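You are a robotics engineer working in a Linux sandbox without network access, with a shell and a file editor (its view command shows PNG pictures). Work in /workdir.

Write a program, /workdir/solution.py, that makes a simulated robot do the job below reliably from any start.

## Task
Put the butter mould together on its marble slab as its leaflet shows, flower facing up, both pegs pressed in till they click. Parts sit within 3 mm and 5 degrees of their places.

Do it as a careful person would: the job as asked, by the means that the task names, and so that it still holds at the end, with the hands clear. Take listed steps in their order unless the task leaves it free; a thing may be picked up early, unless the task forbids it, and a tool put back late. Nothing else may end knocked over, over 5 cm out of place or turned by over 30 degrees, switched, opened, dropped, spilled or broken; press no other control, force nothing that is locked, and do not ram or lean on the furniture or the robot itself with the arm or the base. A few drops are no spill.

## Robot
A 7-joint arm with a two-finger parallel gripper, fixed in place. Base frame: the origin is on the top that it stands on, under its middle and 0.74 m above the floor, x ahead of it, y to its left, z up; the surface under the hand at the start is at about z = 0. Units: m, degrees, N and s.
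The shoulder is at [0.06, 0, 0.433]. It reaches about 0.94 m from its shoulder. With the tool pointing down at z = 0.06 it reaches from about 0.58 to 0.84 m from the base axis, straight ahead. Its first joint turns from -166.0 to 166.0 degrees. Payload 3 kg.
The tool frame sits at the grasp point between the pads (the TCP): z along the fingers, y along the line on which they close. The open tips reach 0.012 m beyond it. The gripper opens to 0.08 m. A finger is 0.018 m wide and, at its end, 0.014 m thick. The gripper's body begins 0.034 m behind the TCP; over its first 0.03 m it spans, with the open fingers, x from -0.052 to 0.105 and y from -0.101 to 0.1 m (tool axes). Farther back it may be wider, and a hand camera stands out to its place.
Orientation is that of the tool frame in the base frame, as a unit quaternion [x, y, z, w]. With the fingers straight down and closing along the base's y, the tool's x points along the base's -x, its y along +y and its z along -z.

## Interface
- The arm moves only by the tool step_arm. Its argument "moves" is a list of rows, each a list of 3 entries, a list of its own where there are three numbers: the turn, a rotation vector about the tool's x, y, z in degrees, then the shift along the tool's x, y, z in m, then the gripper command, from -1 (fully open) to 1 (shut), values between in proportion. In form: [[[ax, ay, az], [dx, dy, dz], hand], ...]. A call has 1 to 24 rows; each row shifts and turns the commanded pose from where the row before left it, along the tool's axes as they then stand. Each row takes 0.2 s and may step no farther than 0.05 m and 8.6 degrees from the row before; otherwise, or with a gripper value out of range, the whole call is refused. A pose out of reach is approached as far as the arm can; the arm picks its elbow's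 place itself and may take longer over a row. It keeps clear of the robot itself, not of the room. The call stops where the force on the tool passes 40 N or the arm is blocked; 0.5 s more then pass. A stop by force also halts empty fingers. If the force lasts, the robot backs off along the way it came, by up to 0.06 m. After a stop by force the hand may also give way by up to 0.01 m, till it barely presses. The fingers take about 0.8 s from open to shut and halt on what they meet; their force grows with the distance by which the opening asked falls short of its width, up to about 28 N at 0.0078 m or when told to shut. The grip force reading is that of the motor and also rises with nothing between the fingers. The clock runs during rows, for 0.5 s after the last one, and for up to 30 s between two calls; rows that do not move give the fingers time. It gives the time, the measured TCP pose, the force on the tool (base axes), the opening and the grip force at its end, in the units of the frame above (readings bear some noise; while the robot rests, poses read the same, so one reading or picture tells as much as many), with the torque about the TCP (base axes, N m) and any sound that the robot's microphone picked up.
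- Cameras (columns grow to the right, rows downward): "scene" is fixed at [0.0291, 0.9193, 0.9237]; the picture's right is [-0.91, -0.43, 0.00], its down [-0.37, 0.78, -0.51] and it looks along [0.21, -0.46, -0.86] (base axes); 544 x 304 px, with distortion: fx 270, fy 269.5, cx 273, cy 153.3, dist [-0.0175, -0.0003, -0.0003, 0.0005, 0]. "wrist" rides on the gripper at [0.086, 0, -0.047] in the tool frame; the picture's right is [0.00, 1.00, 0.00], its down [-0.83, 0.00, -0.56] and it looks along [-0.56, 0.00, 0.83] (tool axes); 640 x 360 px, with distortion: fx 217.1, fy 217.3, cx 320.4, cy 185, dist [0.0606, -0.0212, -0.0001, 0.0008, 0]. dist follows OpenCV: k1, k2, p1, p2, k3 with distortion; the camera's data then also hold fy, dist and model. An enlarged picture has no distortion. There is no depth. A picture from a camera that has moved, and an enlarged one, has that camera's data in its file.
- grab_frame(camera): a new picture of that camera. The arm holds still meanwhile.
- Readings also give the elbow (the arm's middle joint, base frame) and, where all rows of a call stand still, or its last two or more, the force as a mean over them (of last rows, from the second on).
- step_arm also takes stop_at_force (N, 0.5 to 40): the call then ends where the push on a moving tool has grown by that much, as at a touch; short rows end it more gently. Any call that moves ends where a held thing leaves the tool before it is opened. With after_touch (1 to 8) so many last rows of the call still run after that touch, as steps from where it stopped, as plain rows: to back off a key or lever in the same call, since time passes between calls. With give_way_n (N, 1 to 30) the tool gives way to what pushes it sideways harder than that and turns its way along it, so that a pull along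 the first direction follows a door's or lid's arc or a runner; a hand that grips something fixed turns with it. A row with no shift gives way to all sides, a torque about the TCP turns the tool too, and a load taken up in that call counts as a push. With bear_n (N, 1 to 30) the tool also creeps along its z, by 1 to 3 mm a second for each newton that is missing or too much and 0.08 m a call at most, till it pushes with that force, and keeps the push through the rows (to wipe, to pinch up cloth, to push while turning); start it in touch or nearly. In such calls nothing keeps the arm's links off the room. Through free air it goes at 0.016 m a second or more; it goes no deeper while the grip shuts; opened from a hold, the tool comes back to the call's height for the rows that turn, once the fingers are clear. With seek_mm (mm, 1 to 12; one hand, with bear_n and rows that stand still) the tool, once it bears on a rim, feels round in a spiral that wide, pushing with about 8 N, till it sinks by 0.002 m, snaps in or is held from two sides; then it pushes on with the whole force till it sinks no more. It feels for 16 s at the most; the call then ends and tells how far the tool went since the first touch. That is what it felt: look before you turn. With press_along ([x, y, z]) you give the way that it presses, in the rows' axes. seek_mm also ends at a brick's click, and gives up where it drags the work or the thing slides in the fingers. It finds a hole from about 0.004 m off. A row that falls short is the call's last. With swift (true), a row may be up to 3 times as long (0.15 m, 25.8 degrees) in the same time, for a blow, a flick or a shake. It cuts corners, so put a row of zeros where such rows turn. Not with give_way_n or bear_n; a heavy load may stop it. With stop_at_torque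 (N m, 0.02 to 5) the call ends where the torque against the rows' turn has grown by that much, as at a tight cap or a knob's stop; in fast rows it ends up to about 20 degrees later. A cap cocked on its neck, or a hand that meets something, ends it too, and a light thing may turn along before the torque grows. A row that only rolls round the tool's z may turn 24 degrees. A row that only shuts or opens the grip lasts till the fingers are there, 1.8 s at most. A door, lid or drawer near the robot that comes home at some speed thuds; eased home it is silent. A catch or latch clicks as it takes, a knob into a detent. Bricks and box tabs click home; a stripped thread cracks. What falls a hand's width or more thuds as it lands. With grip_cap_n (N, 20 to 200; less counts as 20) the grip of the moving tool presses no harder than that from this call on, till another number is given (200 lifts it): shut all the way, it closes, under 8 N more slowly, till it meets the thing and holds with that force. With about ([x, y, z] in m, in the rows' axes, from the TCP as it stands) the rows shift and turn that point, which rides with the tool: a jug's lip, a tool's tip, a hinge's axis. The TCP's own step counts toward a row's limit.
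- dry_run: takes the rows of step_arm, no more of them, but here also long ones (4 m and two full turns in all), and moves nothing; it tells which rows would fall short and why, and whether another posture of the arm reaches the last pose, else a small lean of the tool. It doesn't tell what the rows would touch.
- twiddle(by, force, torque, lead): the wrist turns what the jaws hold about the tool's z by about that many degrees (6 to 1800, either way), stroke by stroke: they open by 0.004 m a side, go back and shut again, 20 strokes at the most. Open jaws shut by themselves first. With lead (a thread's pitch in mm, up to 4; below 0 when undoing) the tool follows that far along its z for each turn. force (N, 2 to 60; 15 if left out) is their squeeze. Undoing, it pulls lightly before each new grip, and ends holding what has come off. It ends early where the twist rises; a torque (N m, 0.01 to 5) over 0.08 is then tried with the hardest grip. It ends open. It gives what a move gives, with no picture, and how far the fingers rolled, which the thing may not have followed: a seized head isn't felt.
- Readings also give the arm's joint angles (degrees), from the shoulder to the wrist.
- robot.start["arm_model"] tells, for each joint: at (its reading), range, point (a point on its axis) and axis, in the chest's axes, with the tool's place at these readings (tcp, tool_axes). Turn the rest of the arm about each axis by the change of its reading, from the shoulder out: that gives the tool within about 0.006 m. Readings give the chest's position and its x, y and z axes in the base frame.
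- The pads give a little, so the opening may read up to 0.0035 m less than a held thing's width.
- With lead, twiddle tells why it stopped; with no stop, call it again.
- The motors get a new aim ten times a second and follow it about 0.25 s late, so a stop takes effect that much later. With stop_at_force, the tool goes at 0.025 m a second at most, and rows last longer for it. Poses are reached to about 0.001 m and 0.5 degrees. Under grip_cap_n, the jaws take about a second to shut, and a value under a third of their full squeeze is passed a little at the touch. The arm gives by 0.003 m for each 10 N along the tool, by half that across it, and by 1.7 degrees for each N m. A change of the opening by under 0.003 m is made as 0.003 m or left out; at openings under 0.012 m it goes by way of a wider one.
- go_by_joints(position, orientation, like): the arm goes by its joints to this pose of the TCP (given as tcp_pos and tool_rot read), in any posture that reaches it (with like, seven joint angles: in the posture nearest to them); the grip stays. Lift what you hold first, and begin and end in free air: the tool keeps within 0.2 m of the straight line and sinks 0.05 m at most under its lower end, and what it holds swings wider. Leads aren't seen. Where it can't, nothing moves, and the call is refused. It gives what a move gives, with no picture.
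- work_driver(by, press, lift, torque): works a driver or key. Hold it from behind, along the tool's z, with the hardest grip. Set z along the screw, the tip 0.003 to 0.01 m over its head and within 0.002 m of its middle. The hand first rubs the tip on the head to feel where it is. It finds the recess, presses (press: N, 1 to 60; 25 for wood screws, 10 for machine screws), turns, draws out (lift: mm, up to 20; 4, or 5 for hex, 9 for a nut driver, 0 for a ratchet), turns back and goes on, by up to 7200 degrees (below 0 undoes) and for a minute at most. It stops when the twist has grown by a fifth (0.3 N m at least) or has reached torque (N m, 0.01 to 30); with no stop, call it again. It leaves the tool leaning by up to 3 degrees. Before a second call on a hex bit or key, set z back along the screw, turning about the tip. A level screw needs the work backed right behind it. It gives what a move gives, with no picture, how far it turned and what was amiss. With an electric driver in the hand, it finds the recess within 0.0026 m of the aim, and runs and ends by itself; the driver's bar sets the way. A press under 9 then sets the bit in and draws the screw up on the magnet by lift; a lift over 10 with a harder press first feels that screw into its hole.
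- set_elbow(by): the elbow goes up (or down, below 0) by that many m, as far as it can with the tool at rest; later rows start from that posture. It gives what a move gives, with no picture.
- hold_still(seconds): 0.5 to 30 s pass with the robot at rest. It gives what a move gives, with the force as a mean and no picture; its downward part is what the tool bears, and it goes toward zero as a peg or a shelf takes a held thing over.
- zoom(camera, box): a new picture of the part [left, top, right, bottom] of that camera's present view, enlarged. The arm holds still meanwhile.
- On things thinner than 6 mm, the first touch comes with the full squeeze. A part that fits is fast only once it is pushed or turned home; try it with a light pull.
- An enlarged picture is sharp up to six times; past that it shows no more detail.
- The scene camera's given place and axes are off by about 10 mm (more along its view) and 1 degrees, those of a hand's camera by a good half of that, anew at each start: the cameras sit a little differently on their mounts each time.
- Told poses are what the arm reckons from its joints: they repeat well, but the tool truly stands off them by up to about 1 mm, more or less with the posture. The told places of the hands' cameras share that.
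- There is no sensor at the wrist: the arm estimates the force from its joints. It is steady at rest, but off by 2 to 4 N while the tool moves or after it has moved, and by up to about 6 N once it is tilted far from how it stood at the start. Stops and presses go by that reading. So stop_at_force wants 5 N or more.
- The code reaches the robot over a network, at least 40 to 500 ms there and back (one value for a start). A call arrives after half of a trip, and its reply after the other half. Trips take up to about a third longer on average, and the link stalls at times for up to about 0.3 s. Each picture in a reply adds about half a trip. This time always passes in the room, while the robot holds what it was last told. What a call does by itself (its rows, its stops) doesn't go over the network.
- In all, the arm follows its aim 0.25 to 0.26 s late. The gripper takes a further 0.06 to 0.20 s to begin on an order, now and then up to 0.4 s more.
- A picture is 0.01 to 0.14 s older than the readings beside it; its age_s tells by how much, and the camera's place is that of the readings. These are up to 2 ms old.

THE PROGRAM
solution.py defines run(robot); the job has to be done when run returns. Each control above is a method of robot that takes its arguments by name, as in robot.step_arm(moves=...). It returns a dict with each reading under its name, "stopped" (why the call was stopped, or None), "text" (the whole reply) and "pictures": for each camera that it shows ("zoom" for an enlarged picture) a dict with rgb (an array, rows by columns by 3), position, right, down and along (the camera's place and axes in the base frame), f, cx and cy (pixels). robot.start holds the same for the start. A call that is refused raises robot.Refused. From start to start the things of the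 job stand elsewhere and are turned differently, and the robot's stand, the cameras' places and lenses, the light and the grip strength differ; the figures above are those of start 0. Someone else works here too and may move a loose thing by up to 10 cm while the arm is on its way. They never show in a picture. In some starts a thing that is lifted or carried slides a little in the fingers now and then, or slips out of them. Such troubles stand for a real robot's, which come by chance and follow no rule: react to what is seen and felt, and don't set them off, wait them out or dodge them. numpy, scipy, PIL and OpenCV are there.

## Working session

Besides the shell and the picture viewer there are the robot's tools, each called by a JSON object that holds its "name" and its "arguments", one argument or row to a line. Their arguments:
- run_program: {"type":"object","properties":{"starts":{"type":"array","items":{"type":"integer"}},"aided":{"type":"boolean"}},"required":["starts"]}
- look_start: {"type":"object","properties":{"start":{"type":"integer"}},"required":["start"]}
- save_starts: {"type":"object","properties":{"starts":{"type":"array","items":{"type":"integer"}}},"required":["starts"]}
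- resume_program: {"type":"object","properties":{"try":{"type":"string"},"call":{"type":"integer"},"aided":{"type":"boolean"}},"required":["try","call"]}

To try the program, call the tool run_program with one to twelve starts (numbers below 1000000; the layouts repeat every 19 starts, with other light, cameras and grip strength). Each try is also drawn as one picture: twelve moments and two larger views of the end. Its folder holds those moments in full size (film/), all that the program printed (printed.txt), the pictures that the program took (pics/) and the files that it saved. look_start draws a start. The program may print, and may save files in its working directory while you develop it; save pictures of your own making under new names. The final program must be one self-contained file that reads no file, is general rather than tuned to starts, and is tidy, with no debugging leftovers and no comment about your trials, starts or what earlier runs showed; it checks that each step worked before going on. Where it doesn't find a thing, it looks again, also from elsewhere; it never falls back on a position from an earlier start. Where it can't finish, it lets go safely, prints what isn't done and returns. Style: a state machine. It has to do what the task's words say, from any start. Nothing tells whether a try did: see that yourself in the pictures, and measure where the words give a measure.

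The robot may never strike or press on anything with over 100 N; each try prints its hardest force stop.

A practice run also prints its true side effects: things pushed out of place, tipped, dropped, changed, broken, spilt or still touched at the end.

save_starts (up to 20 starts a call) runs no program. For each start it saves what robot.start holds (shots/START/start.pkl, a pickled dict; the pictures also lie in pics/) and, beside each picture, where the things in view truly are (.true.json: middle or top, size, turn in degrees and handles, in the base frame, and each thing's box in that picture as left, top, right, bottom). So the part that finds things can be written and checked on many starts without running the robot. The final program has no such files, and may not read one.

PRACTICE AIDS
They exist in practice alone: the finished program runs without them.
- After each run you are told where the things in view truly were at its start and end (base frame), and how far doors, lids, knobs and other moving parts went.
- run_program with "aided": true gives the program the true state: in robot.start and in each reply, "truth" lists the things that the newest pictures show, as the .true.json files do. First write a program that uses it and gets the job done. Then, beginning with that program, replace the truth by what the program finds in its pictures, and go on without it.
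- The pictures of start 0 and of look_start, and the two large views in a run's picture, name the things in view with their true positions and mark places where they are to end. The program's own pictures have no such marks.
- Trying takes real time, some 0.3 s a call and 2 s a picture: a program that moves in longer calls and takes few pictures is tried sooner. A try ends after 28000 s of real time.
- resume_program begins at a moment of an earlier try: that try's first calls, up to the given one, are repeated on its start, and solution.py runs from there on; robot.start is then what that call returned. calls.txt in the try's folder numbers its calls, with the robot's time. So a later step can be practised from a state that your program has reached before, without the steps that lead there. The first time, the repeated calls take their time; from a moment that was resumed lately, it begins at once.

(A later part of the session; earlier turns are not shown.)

```bash
cd /workdir && cat src/h_job.py
```

```text
# ------------------------------------------------------------------------------------------ job

MOST_SETBACKS = 30
SEEN = .5
PLACE_TOLERANCE = np.array([2.5, 3.])
# For each try at putting a part in, how far the aim is shifted along the camera's sight and across it.
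NUDGES = (0, 0), (0, 0), (1.1, 0), (-1.1, 0), (0, .9), (0, -.9)


class Job:
    """The state machine. Each state is a method that returns the next state."""

    def __init__(self, robot):
        self.robot, self.arm, self.eye, self.scene = robot, Arm(robot), Eye(), Scene()
        self.random = np.random.default_rng(0)
        self.wide = View(robot.start['pictures']['wrist'], fingers(self.arm.opening), self.eye)
        self.views, self.leads, self.shunned = [], [], []
        self.transfer, self.calibrated, self.setbacks, self.sweeps, self.tries = None, False, 0, 0, 0

    def run(self):
        state = self.survey
        while state and self.setbacks < MOST_SETBACKS:
            try:
                state = state()
            except (Trouble, self.robot.Refused, ValueError, IndexError) as trouble:
                print(f'{state.__name__}: {trouble}')
                self.setbacks += 1
                state = self.recover(trouble)
        self.wind_up()

    def recover(self, trouble):
        """The state that gets the job going again."""
        if isinstance(trouble, SlabLost) or not self.calibrated:
            return self.survey
        if self.transfer and not isinstance(trouble, Slipped):
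            self.shunned.append((self.transfer.goal if self.arm.loaded else self.transfer.part).pose @ self.transfer.hold)
        if isinstance(trouble, Upset):
            self.leads = [self.arm.pose[:3, 3]]
            at_mould = self.scene.filled and np.linalg.norm((self.leads[0] - self.scene.slab.centre)[:2]) < 180
            return self.inspect if at_mould else self.choose
        return self.inspect if isinstance(trouble, Stuck) else self.choose

    def wind_up(self):
        """Sets down what may still be in the fingers, takes the hand clear and tells what is not done."""
        arm = self.arm
        if arm.loaded:
            with suppress(Trouble, self.robot.Refused):
                part = self.held[0]
                goals = rest_goals(self.scene, part)
                self.transfer = plan_transfer(part, goals, [], self.scene.obstacles(), [], self.transfer) or self.transfer
                if not self.transfer.goal.place:
                    self.go(self.above_goal(30))
        with suppress(Trouble, self.robot.Refused):
            if arm.loaded:
                arm.feel_to(shift(z=-arm.pose[2, 3]) @ arm.pose, 7)
                self.let_go()
            arm.move(shift(z=max(0, 240 - arm.aim[2, 3])) @ arm.aim)
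        for place in self.scene.empty:
            print(f'not done: a {place.shape.name} is not in its place')
        for place in self.scene.unpressed:
            print(f'not done: a {place.shape.name} is not pressed home')

    # ------------------------------------------------------------------------- moving and looking

    @property
    def held(self):
        """The part in the fingers, as a list of one or none."""
        return [Thing(self.transfer.part.shape, self.arm.pose @ inverse(self.transfer.hold))] if self.arm.loaded else []

    def with_held(self, boxes):
        """Some boxes of the tool together with those of the part that it holds."""
        return sum((part.boxes.moved(inverse(self.arm.pose)) for part in self.held), boxes)

    @property
    def hand(self):
        return self.with_held(hand_boxes(self.arm.opening))

    def go(self, tool, *ways):
        """Rises till the hand is clear, goes over by the joints and comes down to the end of the first way from a pose.

        The arm then stands so that it can go straight to that pose, and on by any of the ways.
        """
        arm, hand, obstacles = self.arm, self.hand, self.scene.obstacles()
        stations, cost = posture(tool, ways)
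        if np.isinf(cost):
            raise NoWay('a pose is out of reach')
        goal, last = (shift(*ways[0]) @ tool, stations[1]) if ways else (tool, stations[0])
        for room in (MARGIN, MARGIN, 2 * MARGIN, 3 * MARGIN):
            with suppress(NoWay):
                arm.move(lifted(arm.aim, arm.joints, hand, obstacles, room)[0])
            with suppress(NoWay):
                for joints in route(arm.joints, lifted(goal, last, hand, obstacles, room)[1], hand, obstacles, self.random):
                    arm.take_posture(joints)
                return arm.move(goal)
        raise NoWay('there is no clear way for the arm')

    def picture(self, points=None, show_held=False):
        """A picture of the hand's camera at rest, enlarged round some points if they are given."""
        time.sleep(.35)
        if points is None:
            picture = self.robot.grab_frame(camera='wrist')['pictures']['wrist']
        else:
            picture = self.robot.zoom(camera='wrist', box=self.wide.box_round(points, self.arm.pose))['pictures']['zoom']
        in_the_way = fingers(self.arm.opening)
        view = View(picture, in_the_way if show_held else self.with_held(in_the_way), self.eye)
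        self.arm.pose = view.tool
        return view

    def look_from(self, poses, points=None):
        views = []
        for pose in poses:
            with suppress(NoWay):
                self.go(pose)
                views.append(self.picture(points))
        if not views:
            raise NoWay('there is no place to look from')
        return views

    def look_round(self, spot, radius, distances):
        """Enlarged pictures of the surroundings of a spot, from several sides."""
        rim = np.array([spot + radius * towards(angle) for angle in range(0, 360, 30)])
        obstacles = sum(self.scene.fences, self.scene.obstacles())
        return self.look_from(viewpoints(spot, distances, self.arm.joints, self.hand, obstacles, self.random), rim)

    def sweep(self):
        """Wide pictures from high over the table, from other places each time."""
        self.sweeps += 1
        angles = np.arange(-84, 85, 28) + 14 * (self.sweeps % 3 - 1)
        stops = zip(angles, itertools.cycle([(380, 30), (540, 25)][::(-1) ** self.sweeps]))
        poses = [hand_pose(SHOULDER * (1, 1, 0) + reach * towards(angle) + 400 * Z, angle, pitch) for angle, (reach, pitch) in stops]
        self.views = self.look_from(poses[::-1] if azimuth(self.arm.pose[:3, 3]) > 0 else poses)

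    # ------------------------------------------------------------------------------------ finding

    def survey(self):
        """Looks over the whole table for the slab."""
        self.sweep()
        self.scene.find_slab(self.views)
        return self.inspect if self.calibrated else self.calibrate

    def calibrate(self):
        """Learns from the slab how the camera truly sits, and maps the table."""
        scene, slab = self.scene, self.scene.slab
        near = self.look_round(slab.centre, 150, (440, 440, 440))
        self.eye.mount = np.eye(4)
        self.eye.mount, slab.pose = first_mount(slab, near, [])
        if self.eye.calibrate(slab, near, [], (4, 2.5)) > SEEN * .7:
            scene.find_fixtures(self.views + near)
            scene.map_table(self.views)
            near += self.look_round(slab.centre, 130, (280, 280, 200))
            self.calibrated = self.eye.calibrate(slab, near + self.views, scene.around(), (3, 2, 1.5)) > SEEN
        if not self.calibrated:
            raise SlabLost('the slab does not fit its pictures')
        self.leads = scene.wood_spots(self.views)
        return self.search

    def search(self):
        """Looks closely at the next place that may hold missing parts."""
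        scene = self.scene
        if not self.leads:
            self.setbacks += 4
            self.sweep()
            scene.find_fixtures(self.views)
            self.leads = scene.wood_spots(self.views)
        if not self.leads:
            raise Trouble(f'no {scene.missing[0].name} was found')
        spot = self.leads.pop(0) * (1, 1, 0) + 40 * Z
        scene.find_parts(self.look_round(spot, 190, (360, 360, 360)), spot, thorough=self.setbacks > 0)
        if not scene.missing:
            self.leads = []
        return self.search if scene.missing and (self.leads or self.sweeps < 2) else self.choose

    # ------------------------------------------------------------------------------------- taking

    def candidates(self):
        """The parts of which one has to be moved next: what lies on the slab, else those of the present step."""
        scene = self.scene
        return self.held or scene.uncovered(scene.litter or [part for part in scene.loose if part.shape is scene.empty[0].shape])

    def goals_for(self, part):
        """A part goes to the mould if it is its turn and nothing lies in the way there; else it is put aside."""
        scene = self.scene
        if part.shape is scene.empty[0].shape and all(other is part for other in scene.litter):
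            return seat_goals(scene, scene.next_places)
        return rest_goals(scene, part)

    def plan(self, parts, aside=()):
        """The easiest transfer of one of these parts, as if some others were not there. None if there is no way."""
        scene, plans, held = self.scene, [], self.transfer if self.arm.loaded else None
        for regrip, part in itertools.product((False, True), parts):
            goals = self.goals_for(part)
            if goals and not (regrip and (not goals[0].place or any(plan.cost < 8 for plan in plans))):
                rests = rest_goals(scene, part) if regrip else []
                plans += filter(None, [plan_transfer(part, goals, rests, scene.obstacles(part, *aside), self.shunned, held)])
        return min(plans, key=lambda plan: plan.cost, default=None)

    def choose(self):
        """Plans how to bring a part to its place for the next step of the leaflet."""
        scene, loaded = self.scene, self.arm.loaded
        if scene.unpressed and not loaded:
            return self.press
        if not scene.empty:
            return self.inspect
        if not loaded and (self.leads or not self.candidates()):
            return self.search
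        transfer, self.tries = self.plan(self.candidates()), 0
        if not transfer and not loaded:
            return self.make_room
        if not transfer:
            self.setbacks += 4
            raise NoWay(f'there is no way to bring the {self.transfer.part.shape.name} to its place')
        self.transfer = transfer
        return self.bring if loaded else self.approach

    def make_room(self):
        """For a part that cannot be taken, plans to put a neighbour aside or to drag the part to a better place."""
        scene, parts = self.scene, self.candidates()
        self.setbacks += 1
        for count, part in itertools.product(range(4), parts):
            aside = sorted(scene.loose, key=lambda other: np.linalg.norm(other.centre - part.centre))[1:1 + count]
            drag = plan_drag(part, self.goals_for(part), scene.obstacles(part, *aside), self.shunned)
            if drag and not aside:
                self.transfer = drag
                return self.approach
            if aside and (drag or self.plan([part], aside)):
                self.transfer = self.plan(aside[-1:]) or self.plan(aside)
                if self.transfer:
                    return self.approach
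        self.setbacks += 3
        self.leads, self.transfer = [part.centre for part in parts], None
        raise NoWay(f'there is no way to take the {parts[0].shape.name}')

    def approach(self):
        """Goes up to the part and checks that it still stands as it did."""
        scene, transfer, part = self.scene, self.transfer, self.transfer.part
        tool = part.pose @ transfer.hold
        self.arm.set_jaws(transfer.width + TAKING_SPARE)
        if transfer.width:
            self.go(tool, *ways_off(tool, 50)[::-1])
        else:
            self.go(tool, 40 * Z, (transfer.goal.pose - part.pose)[:3, 3])
        views = [self.picture(part.surroundings)]
        found, fit = examine(part, views, scene.things(part), np.array([4, 4, 1, 1, 1, 3]))
        found = settled(found, views, scene.things(part))
        if fit.support < SEEN or max(misfit(part.shape, found.pose, part.pose)) > 6:
            scene.loose.remove(part)
            self.leads.insert(0, part.centre)
            raise Trouble(f'the {part.shape.name} is not where it was')
        part.pose = found.pose
        return self.grip if transfer.width else self.drag

    def drag(self):
        """Bears on the part with the shut fingertips and draws it along."""
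        arm, transfer, part = self.arm, self.transfer, self.transfer.part
        tool = part.pose @ transfer.hold
        self.leads = [transfer.goal.pose[:3, 3]]
        arm.set_jaws(0)
        arm.move(shift(z=15) @ tool)
        arm.feel_to(shift(z=-5) @ tool, 6, 2)
        arm.aim = arm.pose
        arm.follow([shift(*(transfer.goal.pose - part.pose)[:2, 3]) @ arm.aim], 5, bear_n=9, press_along=(-arm.aim[2, :3]).tolist())
        arm.move(shift(z=40) @ arm.pose)
        return self.search

    def grip(self):
        arm, transfer = self.arm, self.transfer
        part, tool = transfer.part, transfer.part.pose @ transfer.hold
        arm.move(tool @ shift(z=-STAND_OFF))
        if not arm.reaches(tool):
            raise NoWay(f'the {part.shape.name} is out of reach')
        if arm.feel_to(tool, 9, 5) < 3:
            arm.set_jaws(0)
            arm.loaded = abs(arm.opening + .6 - transfer.width) < 3.5
        if not arm.loaded:
            arm.set_jaws(transfer.width + TAKING_SPARE)
            arm.move(tool @ shift(z=-STAND_OFF), 15)
            self.leads = [part.centre]
            raise Trouble(f'the fingers did not close squarely on the {part.shape.name}')
        self.scene.loose.remove(part)
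        return self.bring

    # ------------------------------------------------------------------------------------ placing

    def above_goal(self, height):
        """The pose of the tool that holds the part so high over its goal."""
        tool = self.transfer.goal.pose @ self.transfer.hold
        across = unit(tool[:3, 1] * (1, 1, 0))
        return shift(*np.dot(NUDGES[self.tries], [np.cross(across, Z), across]) + height * Z) @ tool

    def bring(self):
        goal = self.transfer.goal
        self.go(self.above_goal(0), *ways_off(self.above_goal(0), goal.hover + 15))
        if not self.arm.reaches(self.above_goal(0)):
            raise NoWay(f'the place for the {self.transfer.part.shape.name} is out of reach')
        return self.align if goal.place else self.put_down

    def measure(self):
        """Finds how the part sits in the fingers and where the mould stands; tells the doubt about the latter.

        A long board goes into the slab itself, so for it the play of the other parts must not count.
        """
        scene, transfer, part = self.scene, self.transfer, self.held[0]
        both = np.concatenate([carry(pose, part.shape.corners) for pose in (part.pose, scene.in_place(transfer.goal.place).pose)])
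        views = [self.picture(None, True), self.picture(both, True)]
        part, turn = self.held[0], 4 if part.shape is PLUNGER else .7
        for doubt in ((3, 1, 3, .7, 4, turn), (9, 1, 9, 1.5, 12, turn)):
            in_hand = locate([part], views, scene.things(), self.arm.pose, np.array(doubt))
            if in_hand.support > SEEN + .1:
                break
        if in_hand.support < SEEN * .7:
            raise Trouble(f'the {part.shape.name} cannot be made out in the fingers')
        part.pose = in_hand.motion @ part.pose
        if part.shape is PEG:
            part = leaned(part, self.picture(part.pose[None, :3, 3], True))
        transfer.hold = inverse(part.pose) @ self.arm.pose
        for view in views:
            view.hand += Boxes(part.boxes.poses, part.boxes.halves + 3)
        seat, scene.slab.pose = inverse(scene.slab.pose) @ transfer.goal.pose, level(scene.slab.pose)
        mould = scene.mould()
        for other in mould[1:]:
            other.slack = part.shape is LONG_BOARD
        fit = locate(mould, views, scene.around(), shift(*scene.slab.centre), np.array([2, 2, 1.5, .2, .2, .5]))
        if fit.support < SEEN:
            raise Stuck('the mould does not look as it should')
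        scene.slab.pose = fit.motion @ scene.slab.pose
        transfer.goal.pose = scene.slab.pose @ seat
        return fit.doubt[:2].max()

    def look_past(self):
        """Measures from one side, where the part in the fingers does not hide the ends of the slab."""
        arm, here = self.arm, self.arm.aim
        sides = np.array([shift(*way * unit(here[:3, 1] * (1, 1, 0))) @ here for way in (50, -50)])
        for pose, room in zip(sides, self.hand.clearance(sides, self.scene.obstacles())):
            if room > 6 and arm.reaches(pose):
                arm.move(pose, 12)
                self.measure()
                return arm.move(here, 12)

    def align(self):
        """Brings the part down to the rim of its place, gate by gate, by looking at both."""
        arm, transfer, gates = self.arm, self.transfer, self.transfer.goal.gates
        for look in range(3 + 2 * len(gates)):
            before = transfer.hold
            doubt = self.measure()
            if max(apart(before, transfer.hold)) > 7:
                self.setbacks += 1
                return self.choose
            if doubt > .15 and not look:
                self.look_past()
            gate = self.above_goal(gates[0])
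            if np.linalg.norm((gate - arm.pose)[:3, 3] * (1, 1, .3)) < .7 + .12 * look and apart(arm.pose, gate)[1] < .8:
                gates.pop(0)
                if not gates:
                    break
            arm.feel_to(self.above_goal(gates[0]), 9, 5)
        return self.insert

    def insert(self):
        """Lowers the part into its place. A peg needs a firm push once it is in its hole."""
        arm, goal = self.arm, self.transfer.goal
        if goal.place.shape is PEG:
            entered = arm.feel_to(self.above_goal(goal.hover - 25), 8) < 4 and arm.feel_to(self.above_goal(-2), 30) < 20
        else:
            beyond, slack = (0, 1) if goal.drop else (1.5, 4)
            end = self.above_goal(-beyond)
            entered = arm.feel_to(end, 9) < slack or not arm.stopped
            if not entered:
                arm.aim = arm.pose
                entered = arm.feel_to(shift(z=end[2, 3] - arm.pose[2, 3]) @ arm.pose, 9) < slack or not arm.stopped
        if entered:
            return self.release
        arm.follow([self.above_goal(goal.hover)], 10)
        self.tries = (self.tries + 1) % len(NUDGES)
        if self.tries:
            return self.align
        self.setbacks += 1
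        raise Stuck(f'the {goal.place.shape.name} does not go into its place')

    def let_go(self):
        """Opens the jaws as wide as there is room for, and draws them back."""
        arm, width = self.arm, self.transfer.width
        arm.loaded = False
        way, obstacles = np.array([arm.pose @ shift(z=-back) for back in (0, 20, 40)]), self.scene.obstacles()
        openings = [opening for opening in np.minimum(width + np.array([36, 27, 18]), FULL_OPENING)
                    if fingers(opening).clearance(way, obstacles).min() > 3]
        arm.set_jaws(max(openings, default=width + LEAVING_SPARE))
        with suppress(NoWay):
            arm.follow([arm.aim @ shift(z=-STAND_OFF)], 12)

    def put_down(self):
        """Sets the part on the table, to be taken anew."""
        self.arm.feel_to(self.above_goal(-10), 7)
        self.scene.loose += self.held
        self.let_go()
        return self.choose

    def release(self):
        place = self.transfer.goal.place
        self.let_go()
        self.scene.filled.append(place)
        if place.shape is PEG:
            self.scene.unpressed.append(place)
            return self.press
        return self.verify

    def press(self):
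        """Presses a peg in with the shut fingertips till it clicks."""
        arm, scene, place = self.arm, self.scene, self.scene.unpressed[0]
        arm.set_jaws(0)
        if arm.opening > 3:
            arm.set_jaws(FULL_OPENING / 2)
            raise Upset('something was still between the fingers')
        tool = fingertips_on(carry(scene.in_place(place).pose, PEG.size * Z), scene.obstacles())
        if tool is None:
            self.setbacks += 4
            raise Stuck('the fingertips cannot get to the peg')
        self.go(tool, 32 * Z)
        clicks = arm.clicks
        for aside in (0 * X, *(1.5 * towards(angle) for angle in (0, 180, 90, 270))):
            arm.feel_to(shift(*aside - 15 * Z) @ tool, 36, 2)
            if arm.clicks > clicks or (arm.stopped and -5 < (arm.pose - tool)[2, 3] < 2.5):
                scene.unpressed.remove(place)
            arm.follow([shift(z=35) @ tool], 15)
            if place not in scene.unpressed:
                return self.choose
        self.setbacks += 3
        raise Stuck('the peg does not click')

    # ----------------------------------------------------------------------------------- checking

    def astray(self, place, views):
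        """The part of a place as the pictures show it, if they show that it is not in that place."""
        scene, raised = self.scene, place in self.scene.unpressed
        part, others = scene.in_place(place), scene.mould(place) + scene.around()
        _, in_place = examine(part, views, others, np.array([1, 1, .5, .5, .5, 1]), refine)
        leans = (0, -7, 7) if part.shape in (LONG_BOARD, SHORT_BOARD) else (0,)
        fits = [examine(Thing(part.shape, part.pose @ spin(lean * X)), views, others, np.array([2, 2, 2 + 3 * raised, 1.5, 1.5, 2]))
                for lean in leans]
        found, fit = max(fits, key=lambda pair: pair[1].evidence)
        found.pose[2, 3] += max(0, part.centre[2] - found.centre[2])
        off = np.array(misfit(part.shape, found.pose, part.pose))
        if fit.support < SEEN:
            return found if fit.evidence < -5 else None
        shifted = (off > PLACE_TOLERANCE + (20 * raised, 0)).any() and fit.evidence > 1.1 * in_place.evidence + 12
        return found if shifted else None

    def verify(self):
        """Checks from where the hand is that the part has stayed in its place, and its neighbours in theirs."""
        scene = self.scene
        view = self.picture(scene.in_place(self.transfer.goal.place).surroundings)
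        in_order = all(scene.locked(place) or not self.astray(place, [view]) for place in scene.filled[::-1])
        return self.choose if in_order else self.inspect

    def inspect(self):
        """Checks from several sides where the slab is, and that all that was put on it is in its place."""
        scene = self.scene
        views = self.look_round(scene.slab.centre + 40 * Z, 140, (280, 280, 280))
        slab, fit = examine(scene.slab, views, scene.mould()[1:] + scene.around(), np.array([4, 4, 1, .2, .2, 2]))
        if fit.support < SEEN:
            raise SlabLost('the slab is not where it was')
        scene.slab = slab
        for place in scene.filled[::-1]:
            part = None if scene.locked(place) else self.astray(place, views)
            if part:
                print(f'inspect: a {place.shape.name} is not in its place')
                self.setbacks += 2
                scene.vacate(place)
                if part.support > SEEN + .2:
                    scene.loose.append(part)
                else:
                    self.leads = [slab.centre]
                break
        return self.choose if scene.empty or scene.unpressed else None


def run(robot):
    Job(robot).run()
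```

```bash
cd /workdir && cat src/g_plan.py src/e_route.py src/c_arm.py
```

```text
# --------------------------------------------------------------------------------------- grasps

STAND_OFF = 65.
TAKING_SPARE, LEAVING_SPARE = 22., 9.


def hand_boxes(opening):
    return PALM + fingers(min(opening, FULL_OPENING))


@dataclass
class Holds:
    """Ways of holding a part: the tool's poses in the part's frame, the widths there and how insecure each is."""
    poses: np.ndarray
    widths: np.ndarray
    costs: np.ndarray

    def with_another(self, pose, width):
        return Holds(np.append(self.poses, [pose], 0), np.append(self.widths, width), np.append(self.costs, 0))


@cache
def holds_of(shape):
    def depths(poses, points):
        return shape.depth(points @ poses[:, :3, :3].transpose(0, 2, 1) + poses[:, None, :3, 3])

    kept = []
    for pinch in shape.pinches:
        along = X if abs(pinch.axis[2]) > .5 else Z
        frame = np.eye(4)
        frame[:3, :3] = np.column_stack([np.cross(pinch.axis, along), pinch.axis, along])
        poses = np.array([shift(*place) @ frame @ spin(angle * Y) @ spin(roll * Z)
                          for place in pinch.places for angle in range(0, 360, 10) for roll in (0, 180)])
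        poses = poses[PALM.clearance(poses, shape.boxes) > 4]
        inner = min(pinch.width + LEAVING_SPARE, FULL_OPENING) / 2
        poses = poses[depths(poses, grid((-9, 0, 9), both_ways(inner), range(12, -60, -8))).min(1) > .5]
        pads = [grid(np.linspace(-8, 8, 7), [side], np.linspace(-7, 11, 10)) for side in both_ways(pinch.width / 2 - 1.5)]
        contact = np.min([ramp(depths(poses, pad), 1, -1).mean(1) for pad in pads], 0)
        contact /= contact.max()
        kept += [(pose, pinch.width, 2.5 * (1 - share) ** 2) for pose, share in zip(poses, contact) if share > .17]
    return Holds(*map(np.array, zip(*kept)))


def hand_costs(part, holds, obstacles, spare):
    """How awkward each way of holding a part is where it stands; infinite where the hand has no room."""
    tools = part.pose @ holds.poses
    tilt, slope = np.degrees(np.arccos(np.clip(-tools[:, 2, 2], -1, 1))), np.degrees(np.arcsin(np.clip(tools[:, 2, 1], -1, 1)))
    lever = np.linalg.norm((tools[:, :3, 3] - part.centre)[:, :2], axis=1)
    costs = holds.costs / 2 + (tilt / 45) ** 2 + (slope / 20) ** 2 + (lever / 60) ** 2 * (.2 + part.shape.volume / 1e5)
    costs[(tilt > 92) | (np.abs(slope) > 50)] = np.inf
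    for width in np.unique(holds.widths):
        for boxes, least, ample in ((fingers(min(width + spare, FULL_OPENING)), .9, 3), (PALM, 2.5, 14)):
            for back in (0, STAND_OFF / 2):
                index = np.flatnonzero((holds.widths == width) & np.isfinite(costs))
                gap = boxes.clearance(tools[index] @ shift(z=-back), obstacles, ample)
                costs[index] += np.where(gap < least, np.inf, .4 * ramp(gap, ample, least))
    return costs


def ways_off(tool, rise):
    """The two ways by which the hand comes to a part or leaves it: straight up, and back along the fingers."""
    return [rise * Z, -STAND_OFF * tool[:3, 2]]


def arm_cost(tool, ways, obstacles):
    """How awkward it is for the arm to take a pose of the tool and to follow some straight ways from it."""
    joints, cost = posture(tool, ways)
    if np.isinf(cost):
        return cost
    forearm, wrist, _ = link_frames(joints)[-3:]
    gap = min(FOREARM_BOXES.clearance(forearm, obstacles).min(), WRIST_BOXES.clearance(wrist, obstacles).min())
    return np.inf if gap < 5 else cost + ramp(gap, 25, 5)


@dataclass
class Goal:
    """Where a part is let go: its pose, and the place in the mould that it then drops into, by so much."""
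    pose: np.ndarray
    place: Thing = None
    drop: float = 0.

    @property
    def gates(self):
        return [gate - self.drop for gate in self.place.shape.gates]

    @property
    def hover(self):
        """How far above it the part is well clear."""
        return self.gates[0] + 5 if self.place else 15.


@dataclass
class Transfer:
    part: Thing
    hold: np.ndarray
    width: float
    goal: Goal
    cost: float


def plan_transfer(part, goals, rests, obstacles, shunned, held=None):
    """The first leg of the easiest way to bring a part to a goal, if need be by way of rests on the table.

    The cost of the arm's posture is taken as middling until a promising way needs it. None if there is no way.
    """
    shape, middling, regrip = part.shape, .7, 3.
    holds = holds_of(shape).with_another(held.hold, held.width) if held else holds_of(shape)
    stops = [Goal(part.pose), *goals, *rests]
    costs = np.array([hand_costs(Thing(shape, stop.pose), holds, obstacles, LEAVING_SPARE if stop.place else TAKING_SPARE)
                      for stop in stops]) + middling
    checked = np.zeros(costs.shape, bool)
    for stop, row in zip(stops, costs):
        if stop.place:
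            lenses = (shift(z=stop.hover) @ stop.pose @ holds.poses @ CAMERA_IN_TOOL)[:, :3, 3]
            foot = stop.pose[:3, 3] + (10 - stop.drop) * Z
            row += stop.drop / 6 + apart(part.pose, stop.pose)[1] / 180
            row[np.isfinite(row)] += hidden(lenses[np.isfinite(row)], foot, [obstacles.planes()])
    if held:
        costs[0, :-1], costs[0, -1], checked[0, -1] = np.inf, 0, True
    ends, possible = np.arange(1, 1 + len(goals)), np.isfinite(costs)
    tools = np.concatenate([stop.pose @ holds.poses[row] for stop, row in zip(stops, possible)])
    for _ in range(1500):
        values = np.full(len(stops), np.inf)
        values[ends] = 0
        for _ in range(4 if rests else 1):
            onward = (costs + values[:, None]).min(0)
            values[1 + len(goals):] = regrip + (costs[1 + len(goals):] + onward).min(1)
        if not np.isfinite((costs[0] + onward).min()):
            break
        steps, here = [], 0
        while here not in ends:
            hold = (costs[here] + onward).argmin()
            steps += [(here, hold), (here := (costs[:, hold] + values).argmin(), hold)]
        unchecked = [step for step in steps if not checked[step]]
        if not unchecked:
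            there, hold = steps[1]
            return Transfer(part, holds.poses[hold], holds.widths[hold], stops[there], sum(costs[step] for step in steps))
        for stop, hold in unchecked:
            tool = stops[stop].pose @ holds.poses[hold]
            failures = sum(max(apart(tool, other)) < 17 for other in shunned)
            rise = max(50, stops[stop].hover + 15)
            alike = np.isfinite(costs) & ~checked
            alike[alike] = np.abs(tools[alike[possible]] - tool).max((1, 2)) < .01
            costs[alike] += arm_cost(tool, ways_off(tool, rise), obstacles) - middling + 2.5 * failures
            checked |= alike
    return None


def seat_goals(scene, places):
    return [Goal(shift(z=drop) @ scene.slab.pose @ place.pose @ symmetry, place, drop)
            for place in places for symmetry in place.shape.symmetries for drop in place.shape.drops]


def rest_goals(scene, part):
    """Where a part may be put aside: steadily on a free spot or, for a peg, in an empty holder."""
    rests = [(shift(*spot) @ spin(azimuth(spot) * Z), stance) for spot in scene.free_spots(part) for stance in part.shape.stances(6)]
    rests += [(holder.pose, np.eye(4)) for holder in scene.empty_holders if part.shape is PEG]
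    return [Goal(spot @ spin(yaw * Z) @ stance) for spot, stance in rests for yaw in range(0, 360, 45)]


def fingertips_on(point, obstacles, way=0 * Z):
    """The easiest pose of the tool in which the shut fingertips bear on a point from above and can go a way; or None."""
    tools = np.array([hand_pose(point, yaw, pitch) @ shift(9 * np.sign(pitch), 0, -12)
                      for yaw in range(0, 360, 15) for pitch in both_ways(0, 10, 20, 30, 45)])
    for start in (shift(z=30), np.eye(4), shift(*way)):
        tools = tools[(PALM.clearance(start @ tools, obstacles) > 6) & (fingers(0).clearance(start @ tools, obstacles) > -5)]
    costs = [arm_cost(tool, [40 * Z, way], obstacles) + slant(-tool[:3, 2]) / 8 for tool in tools]
    return tools[np.argmin(costs)] if np.isfinite(costs).any() else None


def plan_drag(part, goals, obstacles, shunned):
    """How to drag a part that lies flat, by the fingertips, to where it can be taken. None if there is no way."""
    heights = carry(part.pose, part.shape.corners)[:, 2]
    spots = [np.append((part.centre + along * part.pose[:3, 0])[:2], heights.max())
             for along in part.shape.size[0] * np.array([0, .2, -.2, .35, -.35])]
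    spots = [spot for spot in spots if part.shape.depth(carry(inverse(part.pose), spot)) < 2 and np.ptp(heights) < 30]
    drags = []
    for way in (length * towards(angle) for length in (40, 60, 85) for angle in range(0, 360, 20) if spots):
        path = np.array([shift(*share * way + 4 * Z) @ part.pose for share in (.25, .5, .75, 1)])
        moved = Thing(part.shape, shift(*way) @ part.pose)
        then = part.shape.boxes.clearance(path, obstacles).min() > 1 and plan_transfer(moved, goals, [], obstacles, shunned)
        if then:
            drags.append((then.cost + np.linalg.norm(way) / 150, way, moved))
    for (cost, way, moved), spot in itertools.product(sorted(drags, key=lambda drag: drag[0])[:4], spots):
        tool = fingertips_on(spot, obstacles, way)
        if tool is not None:
            return Transfer(part, inverse(part.pose) @ tool, 0, Goal(moved.pose), cost)
    return None


# --------------------------------------------------------------------------------------- routes

MARGIN = 20.
EASY_LOW, EASY_HIGH = np.array([(-150, -40, -40, 45, -140, 0, -195), (150, 80, 40, 167, 140, 140, 105)])


def arm_clearance(joints, hand, obstacles):
    links = zip((FOREARM_BOXES, WRIST_BOXES, hand), link_frames(joints)[-3:])
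    return np.min([boxes.clearance(frames, obstacles) for boxes, frames in links], 0)


def lifted(pose, joints, hand, obstacles, room):
    """The lowest pose straight above this one at which the hand has so much room, with its posture."""
    path, costs = glide(joints[None], 11 * GLIDE_STEP * Z)
    easy = np.isfinite(costs[:, 0]) | np.isinf(awkwardness(joints[None]))
    path = [joints, *path[:easy.cumprod().sum(), 0]]
    rises = GLIDE_STEP * np.arange(len(path))
    poses = np.array([shift(z=rise) @ pose for rise in rises])
    best = (hand.clearance(poses, obstacles, room + 1) - rises / 20).argmax()
    return poses[best], path[best]


def hops(corners, strides):
    """The postures on the way through some, such that no joint turns by more than its stride at a time."""
    return np.concatenate([np.linspace(a, b, 1 + math.ceil((np.abs(b - a) / strides).max()))[1:]
                           for a, b in itertools.pairwise(corners)])


def postures_above(joints, low, high, random):
    """Postures near a given one, within limits, that raise the hand by various heights without swinging it much."""
    tool, chosen = link_frames(joints[None])[-1][0], [joints]
    for rise in range(25, 250, 25):
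        tries = np.clip(chosen[-1] + random.normal(0, 4, (500, 7)), low, high)
        tools = link_frames(tries)[-1]
        misses = (np.linalg.norm(tools[:, :3, 3] - tool[:3, 3] - rise * Z, axis=1) + .2 * np.abs(tries - joints).sum(1)
                  + 50 * np.linalg.norm(tools[:, :3, :3] - tool[:3, :3], axis=(1, 2)))
        chosen.append(tries[misses.argmin()])
    return np.array(chosen)


def route(first, last, hand, obstacles, random):
    """The postures of a short, low and clear way from one posture of the arm to another.

    It is the shortest path through postures strewn round the direct way. A leg is checked only when it is
    needed, and the postures at the ends of a blocked leg become less attractive.
    """
    ends = np.array([first, last])
    tips, at_ends = link_frames(ends)[-1][:, :3, 3], arm_clearance(ends, hand, obstacles)
    least = np.minimum(at_ends - 1.5, at_ends * .45)

    def clear(joints):
        away = np.linalg.norm(link_frames(joints)[-1][:, None, :3, 3] - tips, axis=2)
        return arm_clearance(joints, hand, obstacles) >= np.minimum(MARGIN, (least + .1 * away).min(1))

    @cache
    def passable(a, b):
        return clear(hops(nodes[[a, b]], 2.5)).all()

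    low, high = np.minimum(EASY_LOW, ends.min(0)), np.maximum(EASY_HIGH, ends.max(0))
    above = [postures_above(end, low, high, random) for end in ends]
    shares = random.uniform(0, 1, (160, 1))
    strewn = (1 - shares) * random.choice(above[0], 160) + shares * random.choice(above[1], 160)
    strewn += random.uniform(0, 1.5, (160, 1)) * random.normal((0, -8, 0, 0, 0, 0, 0), (10, 12, 5, 14, 10, 14, 14), (160, 7))
    strewn = np.concatenate([above[0][1:], above[1][1:], np.clip(strewn, low, high)])
    nodes = np.concatenate([ends, strewn[clear(strewn)]])
    heights = link_frames(nodes)[-1][:, 2, 3]
    costs = np.linalg.norm((nodes[:, None] - nodes) * (1, 1.5, 1, 1.5, .7, .7, .5), axis=2) + 12 + (heights[:, None] + heights) / 25
    for _ in range(400):
        before, way = dijkstra(costs, indices=1, return_predecessors=True)[1], [0]
        while before[way[-1]] >= 0:
            way.append(before[way[-1]])
        if way[-1] != 1:
            break
        blocked = [(a, b) for a, b in itertools.pairwise(way) if not passable(min(a, b), max(a, b))]
        if not blocked:
            return hops(nodes[way], (60, 45, 60, 45, 70, 70, 150))
        for a, b in blocked:
            costs[a, b] = costs[b, a] = np.inf
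            costs[[a, b]] += 12 * (np.array([[a], [b]]) > 1)
    raise NoWay('there is no clear way for the arm')


def viewpoints(target, distances, joints, hand, obstacles, random):
    """Poses from which the hand's camera sees a place from different sides, one for each distance."""
    chosen, sights = [], []
    for distance in distances:
        poses = []
        for yaw, pitch in itertools.product(np.arange(0, 360, 30) + random.uniform(0, 30), (0, 15, 30)):
            camera = hand_pose((0, 0, 0), yaw, pitch) @ CAMERA_IN_TOOL
            poses.append(hand_pose(target - distance * camera[:3, 2] - camera[:3, 3], yaw, pitch))
        choices = []
        for pose, room in zip(poses, hand.clearance(np.array(poses), obstacles, 40)):
            there, cost = posture(pose) if room >= 40 else (None, np.inf)
            if cost < 2.5 and arm_clearance(there, hand, obstacles)[0] > MARGIN:
                sight = np.append((pose @ CAMERA_IN_TOOL)[:3, 2], .35 * pose[:3, 1])
                novelty = min((np.linalg.norm(sight - other) for other in sights), default=0)
                choices.append((min(novelty, .8) - .2 * cost - np.abs(there - joints).max() / 500 + random.uniform(0, .1), there, pose, sight))
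        if choices:
            _, joints, pose, sight = max(choices, key=lambda choice: choice[0])
            chosen.append(pose)
            sights.append(sight)
    return chosen


# ------------------------------------------------------------------------------------------ arm

CAMERA_IN_TOOL = shift(86, 0, -47.7) @ spin(-34.2 * Y) @ spin(90 * Z)
FULL_OPENING = 80.
# Of the gap between the aim and the pose reached, a share outlasts a move, and so does all beyond the arm's play.
LASTING_SHARE, PLAY = .35, .45
PALM = Boxes.around([block(19, 101, (-62, -35)), block(25, 102, (-108, -62)), block(38, 98, (-150, -108)),
                     block(46, 46, (-165, -108)), block((-53, -26), 18, (-82, -42)),
                     block((72, 106), 16, (-74, -38)), block((26, 80), 8, (-102, -58))])
WRIST_BOXES = Boxes.around([block((-132, 48), 54, (-80, 50))])
FOREARM_BOXES = Boxes.around([block(52, (40, 128), (-130, 52)), block(55, (-55, 95), (-260, -100))])
STAND = (Boxes.around([block((-200, 150), (-120, 220), (70, 100)), block((-95, 60), 85, (100, 240)),
                       block((-185, -115), (135, 205), (100, 1200))])
         + pillar(122, (0, 70)) + pillar(72, (100, 200)).moved(shift(60)) + pillar(57, (200, 490)).moved(shift(60)))
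FIXED = STAND + Boxes.around([block(1500, 1500, (-50, 0))])


def fingers(opening):
    inner = opening / 2
    return Boxes.around(mirrored(block(9, (inner, inner + 14), (-8, 12)),
                                 block(10.5, (inner + 2, inner + 26), (-34, -8)), axis=Y))


def camera_pose(picture):
    pose = shift(*np.multiply(picture['position'], 1e3))
    pose[:3, :3] = Rotation.from_matrix(np.transpose([picture[axis] for axis in ('right', 'down', 'along')])).as_matrix()
    return pose


class Arm:
    """Moves the tool and keeps track of the pose that it was last told to take. Poses are those of the pictures."""

    def __init__(self, robot):
        self.robot, self.command, self.loaded, self.clicks = robot, -1., False, 0
        tool = camera_pose(robot.start['pictures']['wrist']) @ inverse(CAMERA_IN_TOOL)
        self.offset = tool[:3, 3] - np.multiply(robot.start['tcp_pos'], 1e3)
        self.read(robot.start)
        self.aim = self.pose

    def read(self, reading):
        self.pose = shift(*np.multiply(reading['tcp_pos'], 1e3) + self.offset)
        self.pose[:3, :3] = Rotation.from_quat(reading['tool_rot']).as_matrix()
        self.joints = np.array(reading['joint angles'], float)
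        self.opening = reading['gripper_width'] * 1e3
        self.clicks += 'snap' in str(reading.get('heard'))
        self.stopped = reading['stopped'] or ''
        short = any('out of reach' in key for key in reading)
        if self.stopped or short:
            self.aim = self.pose
        if self.loaded and ('left the tool' in self.stopped or self.opening < 5):
            self.loaded = False
            raise Slipped('the part slipped out of the fingers')
        if short and not self.stopped:
            raise NoWay('the arm falls short of a pose')

    def rows(self, poses, pace, turn):
        rows, here = [], self.aim
        for goal in poses:
            start, (far, angle) = here, apart(here, goal)
            count = max(1, math.ceil(far / pace), math.ceil(angle / turn))
            for i in range(count):
                there = between(start, goal, (i + 1) / count)
                step = inverse(here) @ there
                rows.append([turn_of(step).tolist(), (step[:3, 3] / 1e3).tolist(), self.command])
                here = there
        return rows

    def follow(self, poses, pace=45., **options):
        """Goes through these poses in straight lines; tells whether it got to the last."""
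        rows = self.rows(poses, pace, 8.4)
        for first in range(0, len(rows), 24):
            self.read(self.robot.step_arm(moves=rows[first:first + 24], **options))
            if self.stopped:
                return False
        self.aim = poses[-1]
        return True

    def move(self, pose, pace=20.):
        """Goes straight to a pose through free air, unless it is there already."""
        far, angle = apart(self.aim, pose)
        if (far > 2.5 or angle > 1) and not self.follow([pose], pace):
            raise Upset('the arm was stopped on its way')

    def feel_to(self, pose, force, pace=3.):
        """Goes slowly to a pose unless it meets this force; tells how far short it ends."""
        lasting = max(LASTING_SHARE, 1 - PLAY / (apart(self.aim, self.pose)[0] + 1e-6))
        start, goal = self.aim, between(pose, pose @ inverse(self.pose) @ self.aim, lasting)
        if not self.follow([goal], pace, stop_at_force=force) and "row's line" in self.stopped:
            way = (goal - start)[:3, 3]
            self.aim = between(start, goal, np.clip((self.pose - start)[:3, 3] @ way / (way @ way + 1e-6), 0, 1))
        return np.linalg.norm(pose[:3, 3] - self.pose[:3, 3])

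    def reaches(self, pose):
        """Whether the robot itself finds the straight way to a pose within its reach."""
        return 'fall short' not in self.robot.dry_run(moves=self.rows([pose], 4000, 360))['text']

    def take_posture(self, joints):
        """Turns the joints to these angles; where the robot refuses that, the tool is led the same way."""
        way = link_frames(np.linspace(self.joints, joints, 7))[-1][1:]
        try:
            self.read(self.robot.go_by_joints(
                position=((way[-1, :3, 3] - self.offset) / 1e3).tolist(),
                orientation=Rotation.from_matrix(way[-1, :3, :3]).as_quat().tolist(), like=joints.tolist()))
            self.aim = between(way[-1], self.pose, bool(self.stopped))
        except self.robot.Refused:
            self.follow(way)
        if self.stopped:
            raise Upset('the arm was stopped on its way')

    def set_jaws(self, opening):
        self.command = float(np.clip(1 - 2 * opening / FULL_OPENING, -1, 1))
        self.read(self.robot.step_arm(moves=[[[0, 0, 0], [0, 0, 0], self.command]]))
```

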